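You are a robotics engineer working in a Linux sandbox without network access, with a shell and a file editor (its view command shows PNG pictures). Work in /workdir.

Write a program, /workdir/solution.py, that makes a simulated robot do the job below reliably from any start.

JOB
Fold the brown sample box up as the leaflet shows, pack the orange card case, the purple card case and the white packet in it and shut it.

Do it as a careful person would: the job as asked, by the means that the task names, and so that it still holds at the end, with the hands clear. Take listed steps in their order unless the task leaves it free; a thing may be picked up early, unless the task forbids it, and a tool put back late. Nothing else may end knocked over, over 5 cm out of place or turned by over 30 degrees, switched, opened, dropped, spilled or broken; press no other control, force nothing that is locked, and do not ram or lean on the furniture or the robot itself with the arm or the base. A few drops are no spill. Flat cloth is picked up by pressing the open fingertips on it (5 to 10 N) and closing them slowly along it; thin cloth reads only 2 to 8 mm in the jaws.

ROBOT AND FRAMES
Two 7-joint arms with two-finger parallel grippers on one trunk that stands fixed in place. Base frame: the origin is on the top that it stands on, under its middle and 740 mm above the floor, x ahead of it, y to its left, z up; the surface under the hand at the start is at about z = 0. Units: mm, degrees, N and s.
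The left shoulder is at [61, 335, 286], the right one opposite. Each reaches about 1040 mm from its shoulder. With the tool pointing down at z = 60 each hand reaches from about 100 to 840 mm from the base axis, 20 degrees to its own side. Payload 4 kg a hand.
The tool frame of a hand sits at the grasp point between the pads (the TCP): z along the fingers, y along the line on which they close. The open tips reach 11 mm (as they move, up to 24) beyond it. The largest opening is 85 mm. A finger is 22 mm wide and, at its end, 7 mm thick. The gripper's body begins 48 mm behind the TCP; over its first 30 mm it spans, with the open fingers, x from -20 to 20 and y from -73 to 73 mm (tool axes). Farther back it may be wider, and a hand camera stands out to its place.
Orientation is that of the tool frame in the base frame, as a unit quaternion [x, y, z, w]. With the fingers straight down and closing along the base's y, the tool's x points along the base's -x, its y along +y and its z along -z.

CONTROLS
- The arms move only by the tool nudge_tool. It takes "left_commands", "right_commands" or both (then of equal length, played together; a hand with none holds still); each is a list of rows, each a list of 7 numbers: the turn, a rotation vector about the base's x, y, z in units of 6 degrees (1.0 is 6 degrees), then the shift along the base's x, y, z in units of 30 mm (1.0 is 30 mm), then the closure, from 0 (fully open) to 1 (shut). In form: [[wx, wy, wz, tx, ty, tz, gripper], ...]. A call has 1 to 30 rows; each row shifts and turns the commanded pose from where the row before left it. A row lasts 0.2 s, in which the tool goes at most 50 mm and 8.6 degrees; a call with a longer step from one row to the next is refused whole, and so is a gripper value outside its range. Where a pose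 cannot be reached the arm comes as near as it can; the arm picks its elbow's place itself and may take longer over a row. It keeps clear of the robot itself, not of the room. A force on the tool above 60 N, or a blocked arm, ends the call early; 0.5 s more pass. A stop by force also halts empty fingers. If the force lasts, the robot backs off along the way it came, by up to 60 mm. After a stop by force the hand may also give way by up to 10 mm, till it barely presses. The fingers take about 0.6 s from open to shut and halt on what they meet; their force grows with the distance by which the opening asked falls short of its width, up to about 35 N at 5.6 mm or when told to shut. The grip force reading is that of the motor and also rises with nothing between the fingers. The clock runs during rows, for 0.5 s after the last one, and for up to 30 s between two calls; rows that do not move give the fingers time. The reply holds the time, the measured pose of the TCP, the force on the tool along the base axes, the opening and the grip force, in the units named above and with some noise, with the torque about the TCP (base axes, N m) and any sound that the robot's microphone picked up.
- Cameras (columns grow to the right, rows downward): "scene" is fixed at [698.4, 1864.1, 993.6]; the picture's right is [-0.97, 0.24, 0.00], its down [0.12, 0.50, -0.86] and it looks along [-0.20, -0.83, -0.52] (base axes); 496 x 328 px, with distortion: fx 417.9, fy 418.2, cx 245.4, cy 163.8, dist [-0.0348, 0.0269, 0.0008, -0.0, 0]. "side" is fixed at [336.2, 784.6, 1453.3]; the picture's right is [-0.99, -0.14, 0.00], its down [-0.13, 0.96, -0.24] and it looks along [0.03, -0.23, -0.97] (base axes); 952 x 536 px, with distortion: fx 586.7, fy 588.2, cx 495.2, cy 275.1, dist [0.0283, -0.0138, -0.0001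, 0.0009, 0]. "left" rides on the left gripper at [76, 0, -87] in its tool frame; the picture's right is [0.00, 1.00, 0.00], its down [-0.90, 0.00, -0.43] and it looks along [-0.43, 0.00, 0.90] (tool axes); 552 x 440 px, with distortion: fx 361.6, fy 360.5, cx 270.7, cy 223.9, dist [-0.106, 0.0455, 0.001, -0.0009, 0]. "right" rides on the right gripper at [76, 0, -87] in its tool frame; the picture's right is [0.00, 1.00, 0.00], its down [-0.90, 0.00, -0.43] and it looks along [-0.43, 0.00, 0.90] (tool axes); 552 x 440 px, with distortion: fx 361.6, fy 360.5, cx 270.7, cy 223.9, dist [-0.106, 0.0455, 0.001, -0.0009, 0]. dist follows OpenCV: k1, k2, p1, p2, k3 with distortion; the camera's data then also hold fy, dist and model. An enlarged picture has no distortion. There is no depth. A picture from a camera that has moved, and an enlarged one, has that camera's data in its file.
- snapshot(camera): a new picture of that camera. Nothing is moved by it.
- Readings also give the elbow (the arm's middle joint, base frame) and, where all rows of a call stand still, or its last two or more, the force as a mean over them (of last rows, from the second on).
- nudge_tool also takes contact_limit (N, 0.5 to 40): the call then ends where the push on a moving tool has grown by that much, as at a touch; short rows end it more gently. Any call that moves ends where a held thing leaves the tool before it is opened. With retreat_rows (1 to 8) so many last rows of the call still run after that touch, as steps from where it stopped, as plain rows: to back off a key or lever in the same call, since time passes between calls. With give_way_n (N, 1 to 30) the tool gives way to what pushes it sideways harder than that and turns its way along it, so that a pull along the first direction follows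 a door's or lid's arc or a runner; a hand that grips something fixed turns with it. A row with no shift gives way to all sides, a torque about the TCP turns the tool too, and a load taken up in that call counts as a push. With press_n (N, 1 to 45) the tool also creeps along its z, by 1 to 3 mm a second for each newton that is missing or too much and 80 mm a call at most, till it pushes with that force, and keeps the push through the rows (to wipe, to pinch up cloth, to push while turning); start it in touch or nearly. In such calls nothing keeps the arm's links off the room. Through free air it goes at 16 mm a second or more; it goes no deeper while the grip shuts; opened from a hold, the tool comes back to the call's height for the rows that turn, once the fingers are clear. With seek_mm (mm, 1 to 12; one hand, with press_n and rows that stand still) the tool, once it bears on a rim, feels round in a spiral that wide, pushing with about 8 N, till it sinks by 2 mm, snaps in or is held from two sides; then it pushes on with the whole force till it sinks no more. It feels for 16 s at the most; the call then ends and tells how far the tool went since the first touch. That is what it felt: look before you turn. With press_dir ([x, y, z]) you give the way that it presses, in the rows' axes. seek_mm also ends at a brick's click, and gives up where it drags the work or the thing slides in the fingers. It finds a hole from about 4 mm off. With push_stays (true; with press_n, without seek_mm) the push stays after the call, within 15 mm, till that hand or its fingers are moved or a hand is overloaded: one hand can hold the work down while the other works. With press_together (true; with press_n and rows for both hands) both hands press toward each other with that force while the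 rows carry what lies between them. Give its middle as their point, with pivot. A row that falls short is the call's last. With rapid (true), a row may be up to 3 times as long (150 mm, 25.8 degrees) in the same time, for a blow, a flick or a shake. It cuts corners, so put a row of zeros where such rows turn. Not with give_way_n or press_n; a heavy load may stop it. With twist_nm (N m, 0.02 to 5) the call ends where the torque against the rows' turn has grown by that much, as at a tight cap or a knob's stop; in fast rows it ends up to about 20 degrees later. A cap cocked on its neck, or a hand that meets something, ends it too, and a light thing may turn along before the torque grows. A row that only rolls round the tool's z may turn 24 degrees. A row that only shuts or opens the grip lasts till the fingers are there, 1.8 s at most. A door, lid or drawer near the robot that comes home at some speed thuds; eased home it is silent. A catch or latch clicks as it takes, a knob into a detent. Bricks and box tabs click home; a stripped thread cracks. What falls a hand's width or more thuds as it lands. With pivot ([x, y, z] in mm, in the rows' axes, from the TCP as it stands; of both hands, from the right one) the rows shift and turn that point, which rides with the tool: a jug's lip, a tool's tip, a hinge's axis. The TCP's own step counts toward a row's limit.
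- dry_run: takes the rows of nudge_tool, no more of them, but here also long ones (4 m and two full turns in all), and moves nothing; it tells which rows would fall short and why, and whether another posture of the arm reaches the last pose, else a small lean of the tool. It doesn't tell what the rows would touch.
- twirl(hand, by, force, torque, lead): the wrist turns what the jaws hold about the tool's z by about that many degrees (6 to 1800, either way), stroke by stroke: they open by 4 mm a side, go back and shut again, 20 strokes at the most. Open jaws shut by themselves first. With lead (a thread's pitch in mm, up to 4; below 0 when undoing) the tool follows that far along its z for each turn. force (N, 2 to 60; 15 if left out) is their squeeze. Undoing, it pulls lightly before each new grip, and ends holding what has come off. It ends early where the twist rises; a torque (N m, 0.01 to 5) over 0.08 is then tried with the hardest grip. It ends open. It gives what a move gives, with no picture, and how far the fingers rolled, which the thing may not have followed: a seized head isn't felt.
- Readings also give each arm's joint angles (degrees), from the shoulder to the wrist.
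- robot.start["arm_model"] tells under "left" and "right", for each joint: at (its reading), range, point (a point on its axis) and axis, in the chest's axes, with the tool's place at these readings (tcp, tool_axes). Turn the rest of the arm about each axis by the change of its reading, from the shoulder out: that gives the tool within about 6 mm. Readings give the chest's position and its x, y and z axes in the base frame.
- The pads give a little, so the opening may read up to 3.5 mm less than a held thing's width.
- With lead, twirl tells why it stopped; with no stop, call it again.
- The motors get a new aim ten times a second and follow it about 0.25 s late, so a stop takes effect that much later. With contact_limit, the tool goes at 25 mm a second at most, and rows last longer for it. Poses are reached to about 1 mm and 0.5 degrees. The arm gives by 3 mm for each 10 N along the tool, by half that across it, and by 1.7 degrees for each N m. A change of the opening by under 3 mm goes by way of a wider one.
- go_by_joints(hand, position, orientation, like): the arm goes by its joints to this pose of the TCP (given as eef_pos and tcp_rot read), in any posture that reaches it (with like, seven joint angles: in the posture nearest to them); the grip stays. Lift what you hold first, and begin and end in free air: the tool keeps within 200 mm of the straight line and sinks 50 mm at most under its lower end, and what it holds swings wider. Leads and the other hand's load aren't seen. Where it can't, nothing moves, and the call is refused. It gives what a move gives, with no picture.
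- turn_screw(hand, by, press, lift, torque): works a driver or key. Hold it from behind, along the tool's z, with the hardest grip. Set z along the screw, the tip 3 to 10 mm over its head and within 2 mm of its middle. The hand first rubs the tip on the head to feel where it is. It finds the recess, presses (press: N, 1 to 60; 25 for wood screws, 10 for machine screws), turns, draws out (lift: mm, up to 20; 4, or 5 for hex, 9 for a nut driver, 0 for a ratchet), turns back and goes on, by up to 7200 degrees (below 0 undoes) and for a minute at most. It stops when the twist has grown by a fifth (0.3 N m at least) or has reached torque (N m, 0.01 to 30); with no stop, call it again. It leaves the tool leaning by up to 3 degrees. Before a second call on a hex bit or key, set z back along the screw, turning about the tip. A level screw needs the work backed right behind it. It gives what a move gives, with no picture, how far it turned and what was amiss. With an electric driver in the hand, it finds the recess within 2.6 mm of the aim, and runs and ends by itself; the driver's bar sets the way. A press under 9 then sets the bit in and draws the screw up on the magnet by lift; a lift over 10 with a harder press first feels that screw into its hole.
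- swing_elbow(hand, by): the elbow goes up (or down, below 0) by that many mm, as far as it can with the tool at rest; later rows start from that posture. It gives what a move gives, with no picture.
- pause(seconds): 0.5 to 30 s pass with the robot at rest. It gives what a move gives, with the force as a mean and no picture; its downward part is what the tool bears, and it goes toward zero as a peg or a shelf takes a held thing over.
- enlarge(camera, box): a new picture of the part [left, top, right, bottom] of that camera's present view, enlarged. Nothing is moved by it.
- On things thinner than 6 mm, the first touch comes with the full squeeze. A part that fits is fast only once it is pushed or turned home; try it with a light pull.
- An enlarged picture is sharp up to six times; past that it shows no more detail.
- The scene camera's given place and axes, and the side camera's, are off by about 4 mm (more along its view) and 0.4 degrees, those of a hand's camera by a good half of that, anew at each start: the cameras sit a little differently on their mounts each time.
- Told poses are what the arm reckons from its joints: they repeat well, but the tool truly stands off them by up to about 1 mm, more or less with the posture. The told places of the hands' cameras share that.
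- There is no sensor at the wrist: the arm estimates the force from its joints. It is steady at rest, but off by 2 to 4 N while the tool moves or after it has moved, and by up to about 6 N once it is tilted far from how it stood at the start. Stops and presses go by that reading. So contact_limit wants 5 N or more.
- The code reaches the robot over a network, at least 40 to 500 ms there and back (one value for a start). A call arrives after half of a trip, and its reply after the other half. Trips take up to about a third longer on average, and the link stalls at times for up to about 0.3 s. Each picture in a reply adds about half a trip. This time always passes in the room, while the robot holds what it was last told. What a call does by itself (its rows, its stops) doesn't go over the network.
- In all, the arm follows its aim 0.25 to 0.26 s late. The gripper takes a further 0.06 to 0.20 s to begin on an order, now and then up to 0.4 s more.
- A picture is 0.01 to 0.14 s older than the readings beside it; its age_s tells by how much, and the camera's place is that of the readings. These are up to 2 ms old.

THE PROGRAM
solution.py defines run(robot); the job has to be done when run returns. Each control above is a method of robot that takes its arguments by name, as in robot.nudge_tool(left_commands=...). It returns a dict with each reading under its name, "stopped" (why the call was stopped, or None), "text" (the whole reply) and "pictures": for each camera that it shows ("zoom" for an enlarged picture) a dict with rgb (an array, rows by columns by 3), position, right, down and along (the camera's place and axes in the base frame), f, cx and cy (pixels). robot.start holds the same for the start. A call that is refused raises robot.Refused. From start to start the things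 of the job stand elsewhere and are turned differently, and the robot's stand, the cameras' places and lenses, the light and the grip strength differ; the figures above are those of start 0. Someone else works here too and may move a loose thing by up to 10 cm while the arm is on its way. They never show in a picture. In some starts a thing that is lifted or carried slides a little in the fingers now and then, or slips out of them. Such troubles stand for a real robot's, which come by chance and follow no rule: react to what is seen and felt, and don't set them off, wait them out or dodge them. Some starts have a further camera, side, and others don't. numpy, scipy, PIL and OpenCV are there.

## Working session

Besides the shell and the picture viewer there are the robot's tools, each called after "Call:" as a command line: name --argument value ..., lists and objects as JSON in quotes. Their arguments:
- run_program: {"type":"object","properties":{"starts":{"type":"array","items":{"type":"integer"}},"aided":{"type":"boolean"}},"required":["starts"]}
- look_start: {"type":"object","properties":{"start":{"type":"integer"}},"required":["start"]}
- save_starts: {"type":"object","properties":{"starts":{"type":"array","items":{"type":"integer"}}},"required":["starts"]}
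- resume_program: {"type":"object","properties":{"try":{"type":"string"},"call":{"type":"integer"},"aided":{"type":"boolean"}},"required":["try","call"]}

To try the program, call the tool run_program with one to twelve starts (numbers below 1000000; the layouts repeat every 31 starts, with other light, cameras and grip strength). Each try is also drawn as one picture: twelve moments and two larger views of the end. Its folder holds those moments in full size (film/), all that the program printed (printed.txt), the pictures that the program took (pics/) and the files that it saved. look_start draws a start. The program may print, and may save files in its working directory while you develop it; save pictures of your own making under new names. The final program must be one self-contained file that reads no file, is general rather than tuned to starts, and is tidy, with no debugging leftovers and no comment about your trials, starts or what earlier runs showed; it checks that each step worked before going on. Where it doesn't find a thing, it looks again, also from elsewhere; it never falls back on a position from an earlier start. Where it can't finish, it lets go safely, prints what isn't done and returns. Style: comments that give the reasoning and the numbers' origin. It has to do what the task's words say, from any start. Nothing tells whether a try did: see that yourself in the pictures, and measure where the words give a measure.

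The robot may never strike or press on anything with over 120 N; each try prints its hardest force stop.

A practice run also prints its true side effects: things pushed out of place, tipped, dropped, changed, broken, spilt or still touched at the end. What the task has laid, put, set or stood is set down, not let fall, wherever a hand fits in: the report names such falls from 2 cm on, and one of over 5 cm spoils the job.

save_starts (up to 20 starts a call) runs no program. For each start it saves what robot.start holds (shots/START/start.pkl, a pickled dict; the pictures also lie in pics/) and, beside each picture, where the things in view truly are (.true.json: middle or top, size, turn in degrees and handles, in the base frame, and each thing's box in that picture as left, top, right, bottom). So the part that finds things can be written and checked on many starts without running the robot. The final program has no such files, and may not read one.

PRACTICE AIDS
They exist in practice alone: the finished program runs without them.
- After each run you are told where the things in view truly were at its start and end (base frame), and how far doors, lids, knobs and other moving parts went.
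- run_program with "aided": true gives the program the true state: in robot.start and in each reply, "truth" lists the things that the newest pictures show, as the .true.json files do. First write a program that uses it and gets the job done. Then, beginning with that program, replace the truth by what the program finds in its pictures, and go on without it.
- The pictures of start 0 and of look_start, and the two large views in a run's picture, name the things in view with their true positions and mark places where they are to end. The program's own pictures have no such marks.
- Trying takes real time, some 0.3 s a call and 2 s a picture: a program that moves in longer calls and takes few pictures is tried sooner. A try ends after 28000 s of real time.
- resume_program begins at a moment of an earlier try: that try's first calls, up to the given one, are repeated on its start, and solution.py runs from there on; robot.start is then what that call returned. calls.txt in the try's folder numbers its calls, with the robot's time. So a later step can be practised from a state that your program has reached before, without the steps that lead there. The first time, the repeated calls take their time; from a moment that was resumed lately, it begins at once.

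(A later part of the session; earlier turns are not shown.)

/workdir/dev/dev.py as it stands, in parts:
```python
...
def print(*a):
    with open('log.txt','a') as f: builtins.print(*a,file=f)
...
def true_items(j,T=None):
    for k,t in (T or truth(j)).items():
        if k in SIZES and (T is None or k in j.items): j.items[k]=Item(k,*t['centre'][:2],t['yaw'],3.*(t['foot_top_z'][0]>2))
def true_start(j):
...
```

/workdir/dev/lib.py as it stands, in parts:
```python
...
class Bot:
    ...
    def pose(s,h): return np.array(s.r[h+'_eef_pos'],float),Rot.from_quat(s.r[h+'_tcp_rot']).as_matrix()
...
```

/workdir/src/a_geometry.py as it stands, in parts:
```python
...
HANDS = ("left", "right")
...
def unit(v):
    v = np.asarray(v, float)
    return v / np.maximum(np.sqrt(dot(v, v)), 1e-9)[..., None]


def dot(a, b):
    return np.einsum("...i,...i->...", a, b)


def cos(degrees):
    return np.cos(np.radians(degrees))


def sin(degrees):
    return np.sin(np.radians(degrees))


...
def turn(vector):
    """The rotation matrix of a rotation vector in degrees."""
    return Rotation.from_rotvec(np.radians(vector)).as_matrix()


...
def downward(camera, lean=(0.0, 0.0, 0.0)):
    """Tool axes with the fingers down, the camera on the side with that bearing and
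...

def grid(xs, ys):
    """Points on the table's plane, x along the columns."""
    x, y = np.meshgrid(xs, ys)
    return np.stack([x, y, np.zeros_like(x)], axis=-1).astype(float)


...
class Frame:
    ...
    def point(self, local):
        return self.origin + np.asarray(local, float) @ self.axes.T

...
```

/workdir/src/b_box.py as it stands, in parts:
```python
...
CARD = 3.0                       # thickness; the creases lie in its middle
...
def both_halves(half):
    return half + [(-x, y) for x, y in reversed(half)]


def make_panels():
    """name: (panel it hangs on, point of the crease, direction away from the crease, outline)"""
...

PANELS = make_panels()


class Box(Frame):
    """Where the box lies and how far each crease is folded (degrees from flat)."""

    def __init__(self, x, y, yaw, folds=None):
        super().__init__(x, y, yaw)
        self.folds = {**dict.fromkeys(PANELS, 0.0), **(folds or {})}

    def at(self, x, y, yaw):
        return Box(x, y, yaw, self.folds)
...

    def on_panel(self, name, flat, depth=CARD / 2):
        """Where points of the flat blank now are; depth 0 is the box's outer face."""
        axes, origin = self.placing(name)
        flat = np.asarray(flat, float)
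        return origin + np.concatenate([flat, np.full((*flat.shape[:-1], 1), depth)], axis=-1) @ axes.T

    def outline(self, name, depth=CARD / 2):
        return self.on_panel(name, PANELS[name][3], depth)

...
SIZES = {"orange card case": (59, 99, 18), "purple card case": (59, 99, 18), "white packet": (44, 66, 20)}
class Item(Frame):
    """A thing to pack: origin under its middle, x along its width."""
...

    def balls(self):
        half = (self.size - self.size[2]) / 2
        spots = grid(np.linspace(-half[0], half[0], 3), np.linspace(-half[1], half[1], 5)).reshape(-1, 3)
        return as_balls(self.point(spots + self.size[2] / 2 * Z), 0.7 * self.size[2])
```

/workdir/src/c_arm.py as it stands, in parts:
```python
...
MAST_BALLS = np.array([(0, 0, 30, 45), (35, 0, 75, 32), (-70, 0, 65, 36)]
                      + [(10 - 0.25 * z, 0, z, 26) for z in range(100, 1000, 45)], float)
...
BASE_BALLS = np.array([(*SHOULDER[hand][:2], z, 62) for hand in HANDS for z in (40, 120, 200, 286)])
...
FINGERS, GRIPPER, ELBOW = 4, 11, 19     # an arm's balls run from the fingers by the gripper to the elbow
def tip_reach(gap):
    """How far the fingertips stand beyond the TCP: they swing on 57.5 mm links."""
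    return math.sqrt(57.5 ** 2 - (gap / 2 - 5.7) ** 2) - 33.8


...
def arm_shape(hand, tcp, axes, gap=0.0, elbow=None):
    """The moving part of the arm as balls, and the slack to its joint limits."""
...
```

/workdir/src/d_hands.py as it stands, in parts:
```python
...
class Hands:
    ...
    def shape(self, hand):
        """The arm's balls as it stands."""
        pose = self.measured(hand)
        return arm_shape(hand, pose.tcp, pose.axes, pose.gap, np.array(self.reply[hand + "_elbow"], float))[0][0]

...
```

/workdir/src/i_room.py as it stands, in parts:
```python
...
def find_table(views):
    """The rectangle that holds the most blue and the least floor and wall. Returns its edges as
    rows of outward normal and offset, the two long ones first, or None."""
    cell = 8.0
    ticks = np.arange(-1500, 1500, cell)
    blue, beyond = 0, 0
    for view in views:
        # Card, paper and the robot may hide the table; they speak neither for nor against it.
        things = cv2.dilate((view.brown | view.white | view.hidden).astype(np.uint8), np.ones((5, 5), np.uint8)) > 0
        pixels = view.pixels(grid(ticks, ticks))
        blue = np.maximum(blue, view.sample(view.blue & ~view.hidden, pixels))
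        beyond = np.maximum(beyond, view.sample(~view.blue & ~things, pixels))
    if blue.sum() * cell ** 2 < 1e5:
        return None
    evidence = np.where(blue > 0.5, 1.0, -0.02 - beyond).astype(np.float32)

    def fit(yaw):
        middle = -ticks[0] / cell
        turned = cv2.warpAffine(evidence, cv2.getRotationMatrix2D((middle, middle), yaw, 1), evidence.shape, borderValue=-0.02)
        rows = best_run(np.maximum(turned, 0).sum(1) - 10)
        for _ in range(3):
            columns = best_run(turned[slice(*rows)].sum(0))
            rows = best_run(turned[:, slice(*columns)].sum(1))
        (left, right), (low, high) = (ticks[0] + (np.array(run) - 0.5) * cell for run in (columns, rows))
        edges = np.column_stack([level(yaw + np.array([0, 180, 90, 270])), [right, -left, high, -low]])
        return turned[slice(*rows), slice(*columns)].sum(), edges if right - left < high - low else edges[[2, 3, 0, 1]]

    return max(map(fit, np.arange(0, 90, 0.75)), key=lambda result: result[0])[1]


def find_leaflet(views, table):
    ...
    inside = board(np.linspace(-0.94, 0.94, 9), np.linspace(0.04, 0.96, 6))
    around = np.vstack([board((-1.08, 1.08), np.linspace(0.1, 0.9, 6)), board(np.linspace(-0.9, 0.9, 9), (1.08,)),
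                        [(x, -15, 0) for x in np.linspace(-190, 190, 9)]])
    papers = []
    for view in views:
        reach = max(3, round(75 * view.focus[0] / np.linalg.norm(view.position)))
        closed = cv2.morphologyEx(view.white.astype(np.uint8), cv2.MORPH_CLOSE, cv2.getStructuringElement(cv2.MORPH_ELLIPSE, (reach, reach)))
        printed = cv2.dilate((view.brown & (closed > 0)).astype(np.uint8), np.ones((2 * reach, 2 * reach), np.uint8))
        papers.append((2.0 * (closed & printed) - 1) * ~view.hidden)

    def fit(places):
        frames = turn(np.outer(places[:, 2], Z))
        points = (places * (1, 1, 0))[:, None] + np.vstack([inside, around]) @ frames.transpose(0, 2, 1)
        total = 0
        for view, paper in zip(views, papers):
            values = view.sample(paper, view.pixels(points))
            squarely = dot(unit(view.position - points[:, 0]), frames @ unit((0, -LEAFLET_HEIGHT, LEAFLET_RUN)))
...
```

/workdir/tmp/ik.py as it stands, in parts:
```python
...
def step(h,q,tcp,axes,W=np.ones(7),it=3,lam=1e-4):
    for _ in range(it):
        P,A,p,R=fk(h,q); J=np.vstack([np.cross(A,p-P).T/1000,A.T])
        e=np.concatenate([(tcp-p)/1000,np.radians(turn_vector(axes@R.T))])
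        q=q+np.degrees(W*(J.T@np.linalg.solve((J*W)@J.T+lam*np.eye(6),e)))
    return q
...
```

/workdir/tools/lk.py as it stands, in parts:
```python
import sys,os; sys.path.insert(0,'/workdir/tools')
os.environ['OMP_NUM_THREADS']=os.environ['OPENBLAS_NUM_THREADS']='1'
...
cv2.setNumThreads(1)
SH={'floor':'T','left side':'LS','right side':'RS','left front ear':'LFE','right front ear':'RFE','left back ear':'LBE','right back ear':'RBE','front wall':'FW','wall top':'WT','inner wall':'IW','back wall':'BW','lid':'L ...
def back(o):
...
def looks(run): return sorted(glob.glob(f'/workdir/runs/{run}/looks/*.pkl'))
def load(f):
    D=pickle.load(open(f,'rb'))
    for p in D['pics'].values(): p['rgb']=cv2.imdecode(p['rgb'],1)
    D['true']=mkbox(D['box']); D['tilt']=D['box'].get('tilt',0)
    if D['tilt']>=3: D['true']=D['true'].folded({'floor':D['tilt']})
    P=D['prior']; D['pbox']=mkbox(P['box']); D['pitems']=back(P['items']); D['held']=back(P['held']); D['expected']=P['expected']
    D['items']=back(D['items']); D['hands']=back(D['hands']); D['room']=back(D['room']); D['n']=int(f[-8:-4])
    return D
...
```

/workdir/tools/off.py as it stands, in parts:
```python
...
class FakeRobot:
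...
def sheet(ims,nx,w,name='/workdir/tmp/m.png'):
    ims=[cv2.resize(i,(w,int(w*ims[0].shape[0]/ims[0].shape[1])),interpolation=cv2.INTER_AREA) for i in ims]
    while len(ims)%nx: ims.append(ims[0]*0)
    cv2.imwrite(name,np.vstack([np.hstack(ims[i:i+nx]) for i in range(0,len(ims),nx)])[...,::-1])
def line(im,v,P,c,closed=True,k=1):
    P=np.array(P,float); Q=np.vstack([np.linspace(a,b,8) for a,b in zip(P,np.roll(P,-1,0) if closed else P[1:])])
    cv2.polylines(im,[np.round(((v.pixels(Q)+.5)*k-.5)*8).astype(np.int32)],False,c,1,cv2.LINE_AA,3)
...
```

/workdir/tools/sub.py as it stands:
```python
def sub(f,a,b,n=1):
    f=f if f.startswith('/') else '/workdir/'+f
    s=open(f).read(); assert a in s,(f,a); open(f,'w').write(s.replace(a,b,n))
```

Call:
save_starts --starts '[31,32,33,34,35,36,37,38,39,40,41,42,43,44,45,46,47,48,49,50]'

```text
shots/31: start.pkl, pics/000_scene.true.json, pics/000_right.true.json, pics/000_left.true.json, pics/000_side.true.json
shots/32: start.pkl, pics/000_scene.true.json, pics/000_right.true.json, pics/000_left.true.json, pics/000_side.true.json
shots/33: start.pkl, pics/000_scene.true.json, pics/000_right.true.json, pics/000_left.true.json, pics/000_side.true.json
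shots/34: start.pkl, pics/000_scene.true.json, pics/000_right.true.json, pics/000_left.true.json, pics/000_side.true.json
shots/35: start.pkl, pics/000_scene.true.json, pics/000_right.true.json, pics/000_left.true.json, pics/000_side.true.json
shots/36: start.pkl, pics/000_scene.true.json, pics/000_right.true.json, pics/000_left.true.json, pics/000_side.true.json
shots/37: start.pkl, pics/000_scene.true.json, pics/000_right.true.json, pics/000_left.true.json, pics/000_side.true.json
shots/38: start.pkl, pics/000_scene.true.json, pics/000_right.true.json, pics/000_left.true.json, pics/000_side.true.json
shots/39: start.pkl, pics/000_scene.true.json, pics/000_right.true.json, pics/000_left.true.json, pics/000_side.true.json
shots/40: start.pkl, pics/000_scene.true.json, pics/000_right.true.json, pics/000_left.true.json, pics/000_side.true.json
shots/41: start.pkl, pics/000_scene.true.json, pics/000_right.true.json, pics/000_left.true.json, pics/000_side.true.json
shots/42: start.pkl, pics/000_scene.true.json, pics/000_right.true.json, pics/000_left.true.json, pics/000_side.true.json
shots/43: start.pkl, pics/000_scene.true.json, pics/000_right.true.json, pics/000_left.true.json, pics/000_side.true.json
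shots/44: start.pkl, pics/000_scene.true.json, pics/000_right.true.json, pics/000_left.true.json, pics/000_side.true.json
shots/45: start.pkl, pics/000_scene.true.json, pics/000_right.true.json, pics/000_left.true.json, pics/000_side.true.json
shots/46: start.pkl, pics/000_scene.true.json, pics/000_right.true.json, pics/000_left.true.json, pics/000_side.true.json
shots/47: start.pkl, pics/000_scene.true.json, pics/000_right.true.json, pics/000_left.true.json, pics/000_side.true.json
shots/48: start.pkl, pics/000_scene.true.json, pics/000_right.true.json, pics/000_left.true.json, pics/000_side.true.json
shots/49: start.pkl, pics/000_scene.true.json, pics/000_right.true.json, pics/000_left.true.json, pics/000_side.true.json
shots/50: start.pkl, pics/000_scene.true.json, pics/000_right.true.json, pics/000_left.true.json, pics/000_side.true.json
```

```bash
cd /workdir; cp -r src /workdir/tmp/src_before_vision; cat > src/h_view.py <<'E'


# ---------------------------------------------------------------- pictures

BOX = "brown sample box"
USUAL_TABLE = np.array([-0.4, 0.02, 4.4])


def log_colours(rgb):
    """Warmth, green and light. Logarithms turn the lighting and a camera's colour cast into offsets."""
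    red, green, blue = np.moveaxis(np.log(rgb + 3), -1, 0)
    return np.stack([red - blue, green - (red + blue) / 2, (red + green + blue) / 3])


def table_colour(picture):
    """The blue table's colour in a picture, which gives the camera's offsets."""
    colours = log_colours(cv2.GaussianBlur(np.asarray(picture["rgb"], np.float32)[..., :3], (0, 0), 0.7))
    table = (colours[0] < -0.15) & (np.abs(colours[1] - 0.02) < 0.08) & (colours[2] > 3.4)
    return np.median(colours[:, table], axis=1) if table.mean() > 0.01 else USUAL_TABLE


def corners_of(xs, ys, zs):
    return np.array(list(itertools.product(xs, ys, zs)), float)


class View:
    """A picture with its camera, the colours in it, and the part that is hidden."""

    def __init__(self, camera, picture, table):
        self.camera = camera
        self.told = np.array(picture["position"], float), np.array([picture["right"], picture["down"], picture["along"]], float)
        self.position, self.axes = self.told
        self.focus = np.array([picture["f"], picture.get("fy") or picture["f"]], float)
        self.centre = np.array([picture["cx"], picture["cy"]], float)
        self.lens = np.array(picture.get("dist") if picture.get("dist") is not None else np.zeros(5), float)
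        self.rgb = np.asarray(picture["rgb"])[..., :3]
        self.size = np.array(self.rgb.shape[1::-1])
        self.hidden = np.zeros(self.rgb.shape[:2], np.uint8)

        # Relative to the table, warmth is 0.45 on white, 0.75 on the floor, 1.0 on the card and above
        # 1.2 on orange; green is below -0.3 on purple and near 0 on everything else but orange.
        smooth = cv2.GaussianBlur(self.rgb.astype(np.float32), (0, 0), 0.7)
        warmth, green, self.light = log_colours(smooth) - table[:, None, None].astype(np.float32)
        self.blue = (np.abs(warmth) < 0.2) & (np.abs(green) < 0.09) & (self.light > -1.0)
        self.shows = {
            BOX: (warmth > 0.8) & (warmth < 1.55) & (np.abs(green - 0.06) < 0.09) & (self.light > -1.6),
            "orange card case": (warmth > 1.15) & ((warmth > 1.75) | (green < -0.07)) & (self.light > -1.6),
            "purple card case": (green < -0.25) & (warmth < 0.6) & (self.light > -2.0),
            "white packet": (np.abs(warmth - 0.47) < 0.17) & (np.abs(green) < 0.08) & (self.light > 0.35)}
        # Red less blue mixes linearly where an edge is blurred, so that it puts the card's edge right.
        self.tint = (smooth[..., 0] * math.exp(-table[0] - 0.45) - smooth[..., 2]) / math.exp(table[2])

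    def correct(self, error):
        """Puts the camera where it is thought to be: shifted (mm) and turned (degrees) along its own axes."""
        position, axes = self.told
        self.position, self.axes = position + error[:3] @ axes, turn(error[3:]).T @ axes

    def hide(self, points):
        """Marks what lies behind the hull of these points."""
        hull = cv2.convexHull(np.round(self.pixels(points) * 8).astype(np.int32))
        cv2.fillConvexPoly(self.hidden, hull, 1, shift=3)

    def hide_balls(self, balls):
        around = np.arange(0, 360, 20)
        for *middle, radius in balls:
            toward = middle - self.position
            distance = np.linalg.norm(toward)
            if distance > radius + 15 and toward @ self.axes[2] > 0:
                side = unit(np.cross(toward, self.axes[1]))
                ring = np.outer(cos(around), side) + np.outer(sin(around), np.cross(toward / distance, side))
                self.hide(middle + ring * radius * distance / math.sqrt(distance ** 2 - radius ** 2))

    def hide_fingers(self, pose):
        """The camera's own gripper: pads, links and knuckles, as measured in its pictures."""
        half, reach = pose.gap / 2, tip_reach(pose.gap)
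        for s in (-1, 1):
            pad = corners_of((-13, 13), (s * (half - 1.5), s * (half + 9)), (reach + 2, reach - 38))
            finger = corners_of((-15, 15), (s * half, s * (half + 17)), (reach - 18, reach - 45))
            knuckle = corners_of((-21, 21), (s * (half - 2), s * (half + 27)), (reach - 38,))
            palm = corners_of((-21, 21), (0, s * 75), (-75,))
            for part in (pad, finger, np.vstack([knuckle, palm])):
                self.hide(pose.tcp + part @ pose.axes.T)

    def pixels(self, points):
        seen = (np.asarray(points, float) - self.position) @ self.axes.T
        x, y = np.moveaxis(np.clip(seen[..., :2] / np.maximum(seen[..., 2:], 1.0), -20, 20), -1, 0)
        k1, k2, p1, p2, k3 = self.lens
        square = np.minimum(x * x + y * y, 1.5)     # the lens model holds inside the picture only
        scale = 1 + square * (k1 + square * (k2 + square * k3))
        bent = np.stack([x * scale + 2 * p1 * x * y + p2 * (square + 2 * x * x),
                         y * scale + 2 * p2 * x * y + p1 * (square + 2 * y * y)], axis=-1)
        return bent * self.focus + self.centre

    def sample(self, image, pixels, outside=0.0):
        """An image's values at these pixels."""
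        flat = np.asarray(pixels, np.float32).reshape(-1, 2)
        padded = np.resize(flat, (len(flat) // 1000 + 1, 1000, 2))      # remap wants a modest 2-d array
        values = cv2.remap(np.asarray(image, np.float32), padded, None, cv2.INTER_LINEAR,
                           borderMode=cv2.BORDER_CONSTANT, borderValue=outside)
        return values.ravel()[:len(flat)].reshape(np.shape(pixels)[:-1])

    def evidence(self, name, points):
        """1 where a point's picture has this thing's colour, -1 where not, 0 where it is not seen."""
        return self.sample((2.0 * self.shows[name] - 1) * (1 - self.hidden), self.pixels(points))
E
cd tmp; cat > vw.py <<'E'
from lk import *
_T={}
def tables(n):
    if n not in _T: _T[n]={c:table_colour(p) for c,p in FakeRobot(n).start['pictures'].items()}
    return _T[n]
NB=len(arm_shape('left',np.array([400.,300,100]),downward(0.))[0][0])
def views_of(D,n,cams=None):
    V=[]
    for c,p in D['pics'].items():
        if cams and c not in cams: continue
        v=View(c,p,tables(n)[c]); b=D['balls']; arms={'left':b[:NB],'right':b[NB:2*NB]}
        v.hide_balls(np.vstack([MAST_BALLS,BASE_BALLS]+[arms[h][GRIPPER if h==c else 0:] for h in HANDS]))
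        if c in HANDS: v.hide_fingers(D['hands'][c])
        V.append(v)
    return V
def classes(v):
    im=v.rgb.copy()
    for k,c in zip(v.shows,((255,255,0),(255,0,0),(255,0,255),(255,255,255))): im[v.shows[k]]=(im[v.shows[k]]*.4+np.array(c)*.6)
    e=cv2.morphologyEx(v.hidden,cv2.MORPH_GRADIENT,np.ones((2,2),np.uint8))>0; im[e]=(0,255,0)
    return im
def fitin(im,W=552,H=440):
    o=np.zeros((H,W,3),np.uint8); s=min(W/im.shape[1],H/im.shape[0]); im=cv2.resize(im,None,fx=s,fy=s,interpolation=cv2.INTER_AREA); o[:im.shape[0],:im.shape[1]]=im[:H,:W]; return o
if __name__=='__main__':
    n=int(sys.argv[1]); L=looks(f'078_start{n}'); ims=[]
    for i in map(int,sys.argv[2:]):
        D=load(L[i]); ims+=[fitin(classes(v)) for v in views_of(D,n)]
    sheet(ims,4,480)
E
python3 vw.py 3 3 25 58 63
```

```text
(no output)
```

View /workdir/tmp/m.png

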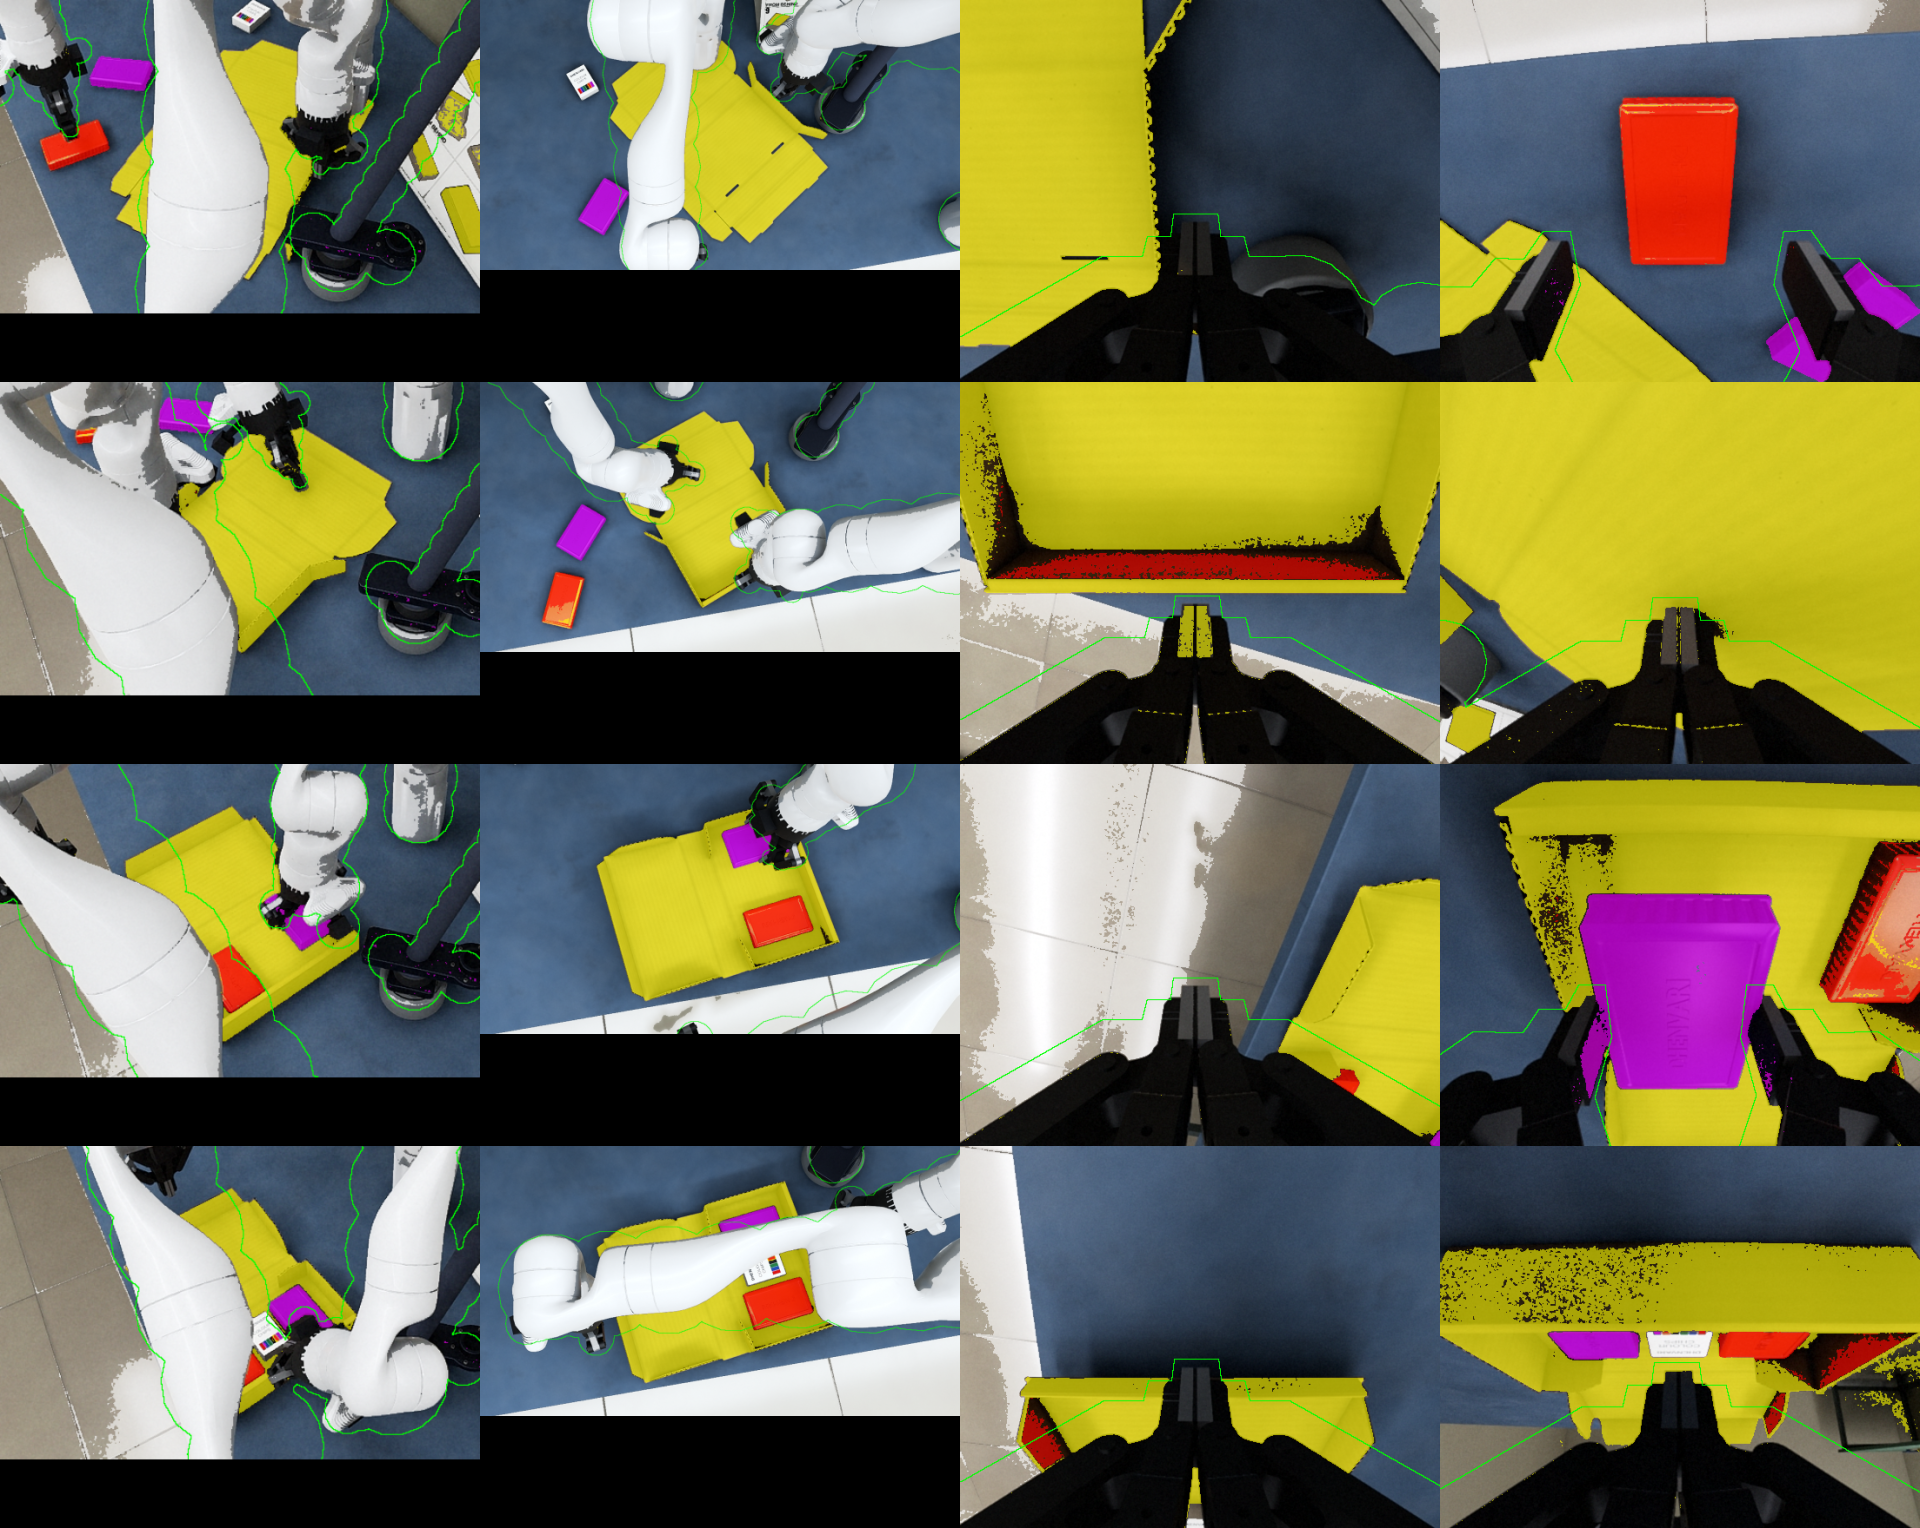

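```bash
cd /workdir/tmp; cat > v5.py <<'E'
from vw import *
import random
random.seed(0); S={k:[] for k in ['card','table',*SIZES]}
def hull(v,P):
    m=np.zeros(v.hidden.shape,np.uint8); cv2.fillConvexPoly(m,cv2.convexHull(np.round(v.pixels(P)).astype(np.int32)),1); return m
def er(m,k): return cv2.erode(m,np.ones((k,k),np.uint8))>0
def di(m,k): return cv2.dilate(m,np.ones((k,k),np.uint8))>0
for n in (0,1,6,25,7,14,3,12,16,13):
    for f in random.sample(looks(f'078_start{n}')[:60],22):
        D=load(f); B=D['true']
        for v in views_of(D,n,HANDS):
            col=log_colours(cv2.GaussianBlur(v.rgb.astype(np.float32),(0,0),.7))-tables(n)[v.camera][:,None,None]
            bm=0*v.hidden
            for k in PANELS:
                P=B.outline(k)
                if ((P-v.position)@v.axes[2]).min()>10: bm|=hull(v,P)
            im={}
            for k in SIZES:
                if k in D['truth']:
                    t=D['truth'][k]; it=Item(k,*t['centre'][:2],t['yaw'],t['foot_top_z'][0]); P=it.point(corners_of((-.5,.5),(-.5,.5),(0,1))*it.size)
                    if ((P-v.position)@v.axes[2]).min()>10: im[k]=hull(v,P)
            alli=functools.reduce(np.maximum,im.values(),0*bm); ok=~di(v.hidden,15)
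            def add(k,m):
                c=col[:,m&ok].T
                if len(c): S[k].append(c[np.random.randint(0,len(c),max(1,len(c)//100))])
            add('card',er(bm,21)&~di(alli,31))
            for k,m in im.items():
                if not (B.folds['inner wall']>60 and D['truth'][k]['foot_top_z'][0]<5 and np.linalg.norm(D['truth'][k]['centre']-B.origin)<130): add(k,er(m,11))
pickle.dump(S,open('col.pkl','wb'))
im=np.zeros((800,1600,3),np.uint8)
for k,c in zip(['card',*SIZES],((200,200,0),(255,80,0),(200,0,255),(255,255,255))):
    A=np.vstack(S[k]); print(k,len(A),np.percentile(A,[1,5,50,95,99],axis=0).T.round(2).tolist()); A=A[np.random.permutation(len(A))[:15000]]
    for x,y in (((A[:,0]+1)*180,400-A[:,1]*300),(800+(A[:,0]+1)*180,300-A[:,2]*160)): im[np.clip(y,0,799).astype(int),np.clip(x,0,1599).astype(int)]=c
for w in np.arange(-.5,3.5,.5):
    for o in (0,800): cv2.putText(im,f'{w}',(int(o+(w+1)*180),790),0,.5,(0,255,0)); im[::6,int(o+(w+1)*180)]=90
for g in np.arange(-1,1,.25): cv2.putText(im,f'{g}',(0,int(400-g*300)),0,.5,(0,255,0)); im[int(400-g*300),:800:6]=90
for g in np.arange(-3,2,.5): cv2.putText(im,f'{g}',(800,int(300-g*160)),0,.5,(0,255,0)); im[int(300-g*160),800::6]=90
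cv2.imwrite('m.png',im[...,::-1])
E
timeout 300 python3 v5.py
```

```text
card 317525 [[0.84, 0.91, 1.04, 1.29, 1.63], [0.04, 0.05, 0.07, 0.11, 0.18], [-1.49, -0.83, 0.12, 0.43, 0.52]]
orange card case 6750 [[0.97, 1.25, 2.57, 3.9, 4.15], [-0.43, -0.13, 0.15, 0.71, 0.82], [-1.91, -1.35, -0.39, 0.44, 0.61]]
purple card case 6859 [[-0.53, -0.41, -0.14, 0.15, 0.27], [-1.41, -1.27, -0.89, -0.32, -0.14], [-2.16, -1.61, -0.29, 0.38, 0.54]]
white packet 2822 [[-0.88, 0.09, 0.48, 0.86, 2.53], [-0.74, -0.17, 0.0, 0.05, 0.75], [-1.37, -0.64, 0.57, 1.0, 1.07]]
```

View /workdir/tmp/m.png

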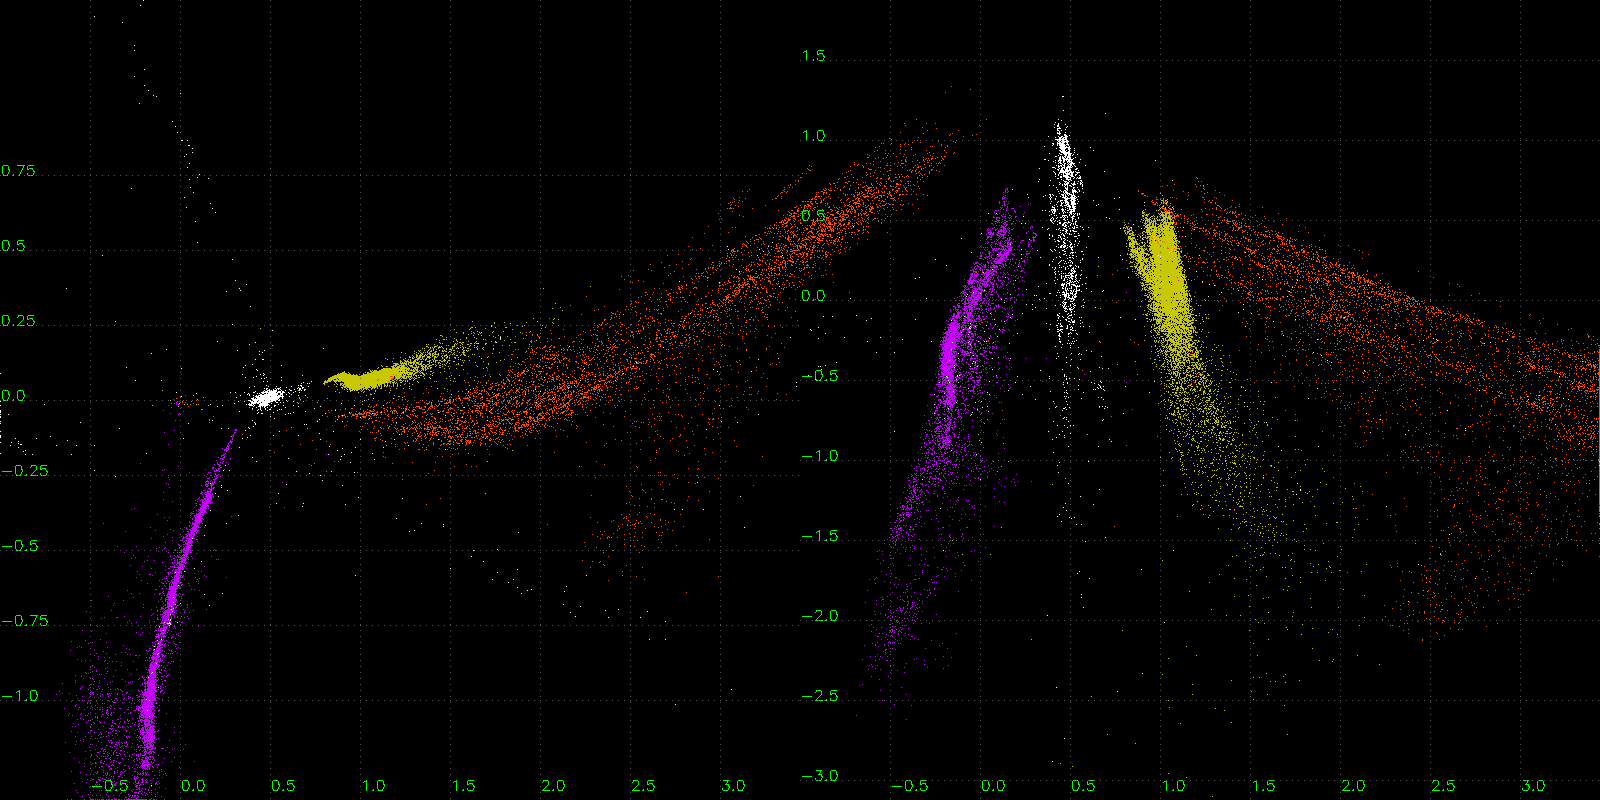

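```bash
cd /workdir; python3 - <<'E'
import sys; sys.path.insert(0,'tools')
from sub import sub
f='src/h_view.py'
s=open(f).read()
a=s.index('        # Relative to the table, warmth'); b=s.index('        # Red less blue')
s=s[:a]+'''        # Relative to the table, warmth is 0.48 on white, 0.75 on the floor and 1.0 on the card, more
        # in its own shade. Orange is warmer still or else less green; purple lacks green.
        smooth = cv2.GaussianBlur(self.rgb.astype(np.float32), (0, 0), 0.7)
        warmth, green, self.light = log_colours(smooth) - table[:, None, None].astype(np.float32)
        warm, lit = warmth + 0.15 * self.light > 0.85, self.light > -2.0
        orange = warm & ((warmth > 2.1) | (green < 0.2 * warmth - 0.23))
        pale = (np.abs(warmth - 0.48) < 0.17) & (np.abs(green) < 0.08) & (self.light > -0.6)
        self.blue = (np.abs(warmth) < 0.2) & (np.abs(green) < 0.09) & (self.light > -1.0)
        self.white = pale & (self.light > 0.35)
        self.shows = {BOX: warm & lit & ~orange, "orange card case": orange & lit, "white packet": pale,
                      "purple card case": (green < np.minimum(-0.15, 0.25 * self.light - 0.15)) & (warmth < 0.5) & lit}
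'''+s[b:]
a=s.index('            pad = corners_of('); b=s.index('    def pixels(')
s=s[:a]+'''            pad = corners_of((-12.5, 12.5), (s * (half - 1.5), s * (half + 14)), (reach + 2, reach - 40))
            knuckle = corners_of((-15, 15), (s * (half - 2), s * (half + 28)), (reach - 42,))
            palm = corners_of((-19, 19), (0, s * 68), (-72,))
            for part in (pad, np.vstack([knuckle, palm])):
                self.hide(pose.tcp + part @ pose.axes.T)

'''+s[b:]
open(f,'w').write(s)
s=open('src/i_room.py').read().replace('view.brown','view.shows[BOX]').replace('view.white | view.hidden)','view.white | (view.hidden > 0))').replace('view.blue & ~view.hidden','view.blue & (view.hidden == 0)').replace('* ~view.hidden','* (1 - view.hidden)')
open('src/i_room.py','w').write(s)
E
cat > src/j_fit.py <<'E'


# ---------------------------------------------------------------- matching a thing's edges to the pictures

class Slabs:
    """The build of a thing as flat slabs of one thickness, with points all along their rims."""

    def __init__(self, outlines, thickness, spacing):
        self.thickness = thickness
        rim, self.sides = [], np.tile((0.0, 0.0, 1.0), (len(outlines), 8, 1))
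        for slab, outline in enumerate(outlines):
            corners = np.array(outline, np.float32)
            corners = corners if cv2.contourArea(corners, oriented=True) > 0 else corners[::-1]
            for a, b in zip(corners, np.roll(corners, -1, axis=0)):
                count = round(np.linalg.norm(b - a) / spacing)
                rim += [(slab, *(a + (b - a) * (i + 0.5) / count), *unit((b[1] - a[1], a[0] - b[0]))) for i in range(count)]
            hull = cv2.convexHull(corners)[:, 0]
            normals = unit((np.roll(hull, -1, axis=0) - hull)[:, ::-1] * (1, -1))
            self.sides[slab, :len(hull)] = np.column_stack([normals, dot(normals, hull)])
        rim = np.array(rim)
        self.slab, self.flat, self.outward = rim[:, 0].astype(int), rim[:, 1:3], rim[:, 3:]
        # A rim is a cut unless a neighbour goes on from it across a crease.
        self.cut = ~self.covers((self.flat + 1.5 * self.outward)[None]).any(axis=0)

    def covers(self, flat):
        """Whether each slab covers these points of its plane."""
        return np.all(flat @ self.sides[..., :2].transpose(0, 2, 1) <= self.sides[:, None, :, 2], axis=-1)


BUILDS = {BOX: Slabs([panel[3] for panel in PANELS.values()], CARD, 8.0)}
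BUILDS.update({name: Slabs([both_halves([(x / 2, -y / 2), (x / 2, y / 2)])], z, 6.0) for name, (x, y, z) in SIZES.items()})


class Edges:
    """The points of a thing's rim that a view should show: outlines against the room, and cuts, which
    show as dark bands of flutes, against other card. `levers` tell how far each point moves across
    its edge with each of the thing's numbers, and `camera_levers` with each of the camera's errors."""

    def __init__(self, thing, view, slabs=None):
        build, eye = BUILDS[thing.name], view.position
        axes, origins = thing.placings()
        faces = axes[build.slab, :, 2]
        points = origins[build.slab] + dot(axes[build.slab, :, :2], build.flat[:, None]) + build.thickness / 2 * faces
        seen = view.sample(view.hidden, view.pixels(points), 1.0) == 0
        keep = np.flatnonzero(seen if slabs is None else seen & slabs[build.slab])
        slab, points, faces = build.slab[keep], points[keep], faces[keep]
        outward = dot(axes[slab, :, :2], build.outward[keep, None])
        rays, along = unit(points - eye), np.cross(faces, outward)
        squarely = np.linalg.norm(np.cross(along, rays), axis=1)
        across = unit(np.cross(along, rays))
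        across *= np.sign(dot(across, outward))[:, None]
        distance = np.linalg.norm(points - eye, axis=1)
        half = build.thickness / 2 * np.abs(dot(across, faces))
        cut = build.cut[keep] & (dot(outward, rays) < 0) & (thing.name == BOX)

        def behind(offset):
            """How far behind the points the nearest slab is met, a little to their side; inf where none is."""
            start = np.einsum("mji,mj->mi", axes, eye - origins)[:, None]
            way = unit(points + offset[:, None] * across - eye) @ axes
            far = (build.thickness / 2 - start[..., 2]) / np.where(np.abs(way[..., 2]) < 1e-6, 1e-6, way[..., 2])
            met = build.covers(start[..., :2] + far[..., None] * way[..., :2]) & (far > 0)
            return np.where(met, far, np.inf).min(axis=0) - distance, met & (np.arange(len(axes))[:, None] != slab), far

        beside, further, (inner, others, far) = behind(half + 1.5)[0], behind(half + 5)[0], behind(-half - 2.5)
        clear = (squarely > 0.35) & (beside > 4) & (further > 4) & ~np.any(others & (far < distance - 4), axis=0)
        outline = np.isinf(beside) & np.isinf(further)
        band = cut & (half > 0.7) & np.isfinite(beside) & np.isfinite(further) & np.isfinite(inner)
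        keep = clear & (outline | band)

        self.view, self.name = view, thing.name
        self.points = (points + np.where(cut, 0, half)[:, None] * across)[keep]
        self.slab, self.across, self.along, self.band, self.weight = slab[keep], across[keep], along[keep], band[keep], squarely[keep]
        self.grain = distance[keep] / view.focus[0]         # mm per pixel
        self.cut, self.half = cut[keep], half[keep]
        self.levers = dot(thing.motions(self.points, self.slab), self.across[:, None])
        self.camera_levers = -np.column_stack([self.across, np.radians(np.cross(self.points - eye, self.across))]) @ np.kron(np.eye(2), view.axes.T)

    def measure(self, reach):
        """For each point, how far out the picture has the edge (nan if not within `reach`), and whether that can be told."""
        view, steps = self.view, np.arange(-19, 20)
        reach = np.minimum(reach + self.grain, 30)
        pitch = np.maximum(reach / 14, np.maximum(0.6 * self.grain, 0.5))
        offsets = pitch[:, None] * steps
        pixels = view.pixels(self.points[:, None, None] + offsets[..., None, None] * self.across[:, None, None]
                             + np.array([-3, -1, 1, 3])[:, None] * self.along[:, None, None])

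        def profile(image, outside=0.0):
            return view.sample(image, pixels, outside).mean(axis=2)

        def mean(values, first, last):
            """At each place of the profiles, the mean from so many steps before it to so many after it."""
            return np.mean([values[:, 5 + step:len(steps) - 5 + step] for step in range(first, last + 1)], axis=0)

        own, blocked = profile(view.shows[self.name]), mean(profile(view.hidden, 1.0), -4, 4) > 0
        tint = profile(view.tint) if self.name == BOX else own
        scores = (mean(tint, -2, -1) - mean(tint, 1, 2)) * (mean(own, -5, -2) > 0.4) * (mean(own, 3, 5) < 0.4)
        if self.band.any():
            light = profile(view.light)
            darker = np.minimum(mean(light, -5, -4), mean(light, 4, 5)) - mean(light, -1, 1)
            scores = np.where(self.band[:, None], darker * (mean(own, -5, -4) > 0.4) * (mean(own, 4, 5) > 0.4), scores)
        offsets = offsets[:, 5:-5]
        scores = np.maximum(scores, 0) * ~blocked
        best = np.argmax(scores * np.exp(-(offsets / reach[:, None]) ** 2), axis=1)[:, None]
        peak = np.take_along_axis(scores, best, axis=1)
        around = np.maximum(scores - 0.5 * peak, 0) * (np.abs(np.arange(scores.shape[1]) - best) <= 3)
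        found = (around * offsets).sum(axis=1) / np.maximum(around.sum(axis=1), 1e-9)
        return np.where((peak[:, 0] > 0.08) & (np.abs(found) < reach), found, np.nan), ~blocked[:, scores.shape[1] // 2]
E
python3 - <<'E'
import sys; sys.path.insert(0,'/workdir/tools')
from sub import sub
f='/workdir/src/b_box.py'
sub(f,'''PANELS = make_panels()

''','''PANELS = make_panels()


def hangs_on(name, crease):
    """Whether a panel moves with that panel's crease."""
    return name is not None and (name == crease or hangs_on(PANELS[name][0], crease))


HANGS_ON = np.array([[hangs_on(name, crease) for crease in PANELS] for name in PANELS])

''')
sub(f,'''    def __init__(self, x, y, yaw, folds=None):''','''    name = "brown sample box"

    def __init__(self, x, y, yaw, folds=None):''')
sub(f,'''    def on_panel(self''','''    def placings(self):
        return tuple(map(np.array, zip(*map(self.placing, PANELS))))

    def stepped(self, step):
        """The box with its numbers changed: x, y, yaw and the folds."""
        return Box(*(self.origin[:2] + step[:2]), self.yaw + step[2], {name: self.folds[name] + more for name, more in zip(PANELS, step[3:])})

    def motions(self, points, panels):
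        """How points on these panels move with each of the box's numbers."""
        axes, origins = self.placings()
        hinges = origins + dot(axes, np.array([[(*panel[1], CARD / 2)] for panel in PANELS.values()]))
        creases = dot(axes, np.array([[np.cross(panel[2], Z)] for panel in PANELS.values()]))
        folding = np.radians(np.cross(creases, points[:, None] - hinges)) * HANGS_ON[panels, :, None]
        return np.concatenate([super().motions(points, panels), folding], axis=1)

    def on_panel(self''')
sub(f,'''    def balls(self):''','''    def placings(self):
        return self.axes[None], self.origin[None]

    def stepped(self, step):
        return Item(self.name, *(self.origin[:2] + step[:2]), self.yaw + step[2], self.origin[2])

    def corners(self, margin=0.0):
        return self.point(corners_of((-1, 1), (-1, 1), (-1, 1)) * (self.size / 2 + margin) + self.size[2] / 2 * Z)

    def balls(self):''')
f='/workdir/src/a_geometry.py'
s=open(f).read().rstrip('\n')+'''

    def motions(self, points, _):
        """How points of the thing move with its x, y and yaw."""
        return np.stack(np.broadcast_arrays(X, Y, np.radians(np.cross(Z, points - self.origin))), axis=1)

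'''
s=s.replace('''


def grid(''','''

def corners_of(xs, ys, zs):
    return np.array(list(itertools.product(xs, ys, zs)), float)


def grid(''')
open(f,'w').write(s)
sub('/workdir/src/h_view.py','''def corners_of(xs, ys, zs):
    return np.array(list(itertools.product(xs, ys, zs)), float)


''','')
sub('/workdir/src/h_view.py','BOX = "brown sample box"','BOX = Box.name')
E
cd tmp; cat > v6.py <<'E'
from vw import *
def draw(v,B,reach=4,k=1,items=()):
    im=cv2.resize(v.rgb,None,fx=k,fy=k,interpolation=cv2.INTER_CUBIC)
    for T in (B,*items):
        E=Edges(T,v); o,t=E.measure(reach+0*E.grain)
        P=lambda p:tuple(np.round(((v.pixels(p)+.5)*k-.5)*8).astype(int).tolist())
        for i in range(len(o)):
            if not t[i]: continue
            c=(255,0,0) if np.isnan(o[i]) else (0,255,255) if E.band[i] else (0,255,0)
            cv2.circle(im,P(E.points[i]),12,c,-1,cv2.LINE_AA,3)
            if not np.isnan(o[i]): cv2.line(im,P(E.points[i]),P(E.points[i]+o[i]*E.across[i]),(255,255,255),1,cv2.LINE_AA,3)
    return im
if __name__=='__main__':
    n=int(sys.argv[1]); L=looks(f'078_start{n}'); ims=[]
    for i in map(int,sys.argv[2:]):
        D=load(L[i]); t=time.time(); V=views_of(D,n); t1=time.time()
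        for v in V: E=Edges(D['true'],v); E.measure(4+0*E.grain)
        print(t1-t,time.time()-t1)
        ims+=[fitin(draw(v,D['true'],6,2),640,510) for v in V if v.camera!='scene']
    sheet(ims,3,640)
E
python3 v6.py 3 3 20 47
```

```text
0.13493132591247559 0.027869701385498047
0.06110072135925293 0.029247283935546875
0.05333232879638672 0.028205156326293945
```

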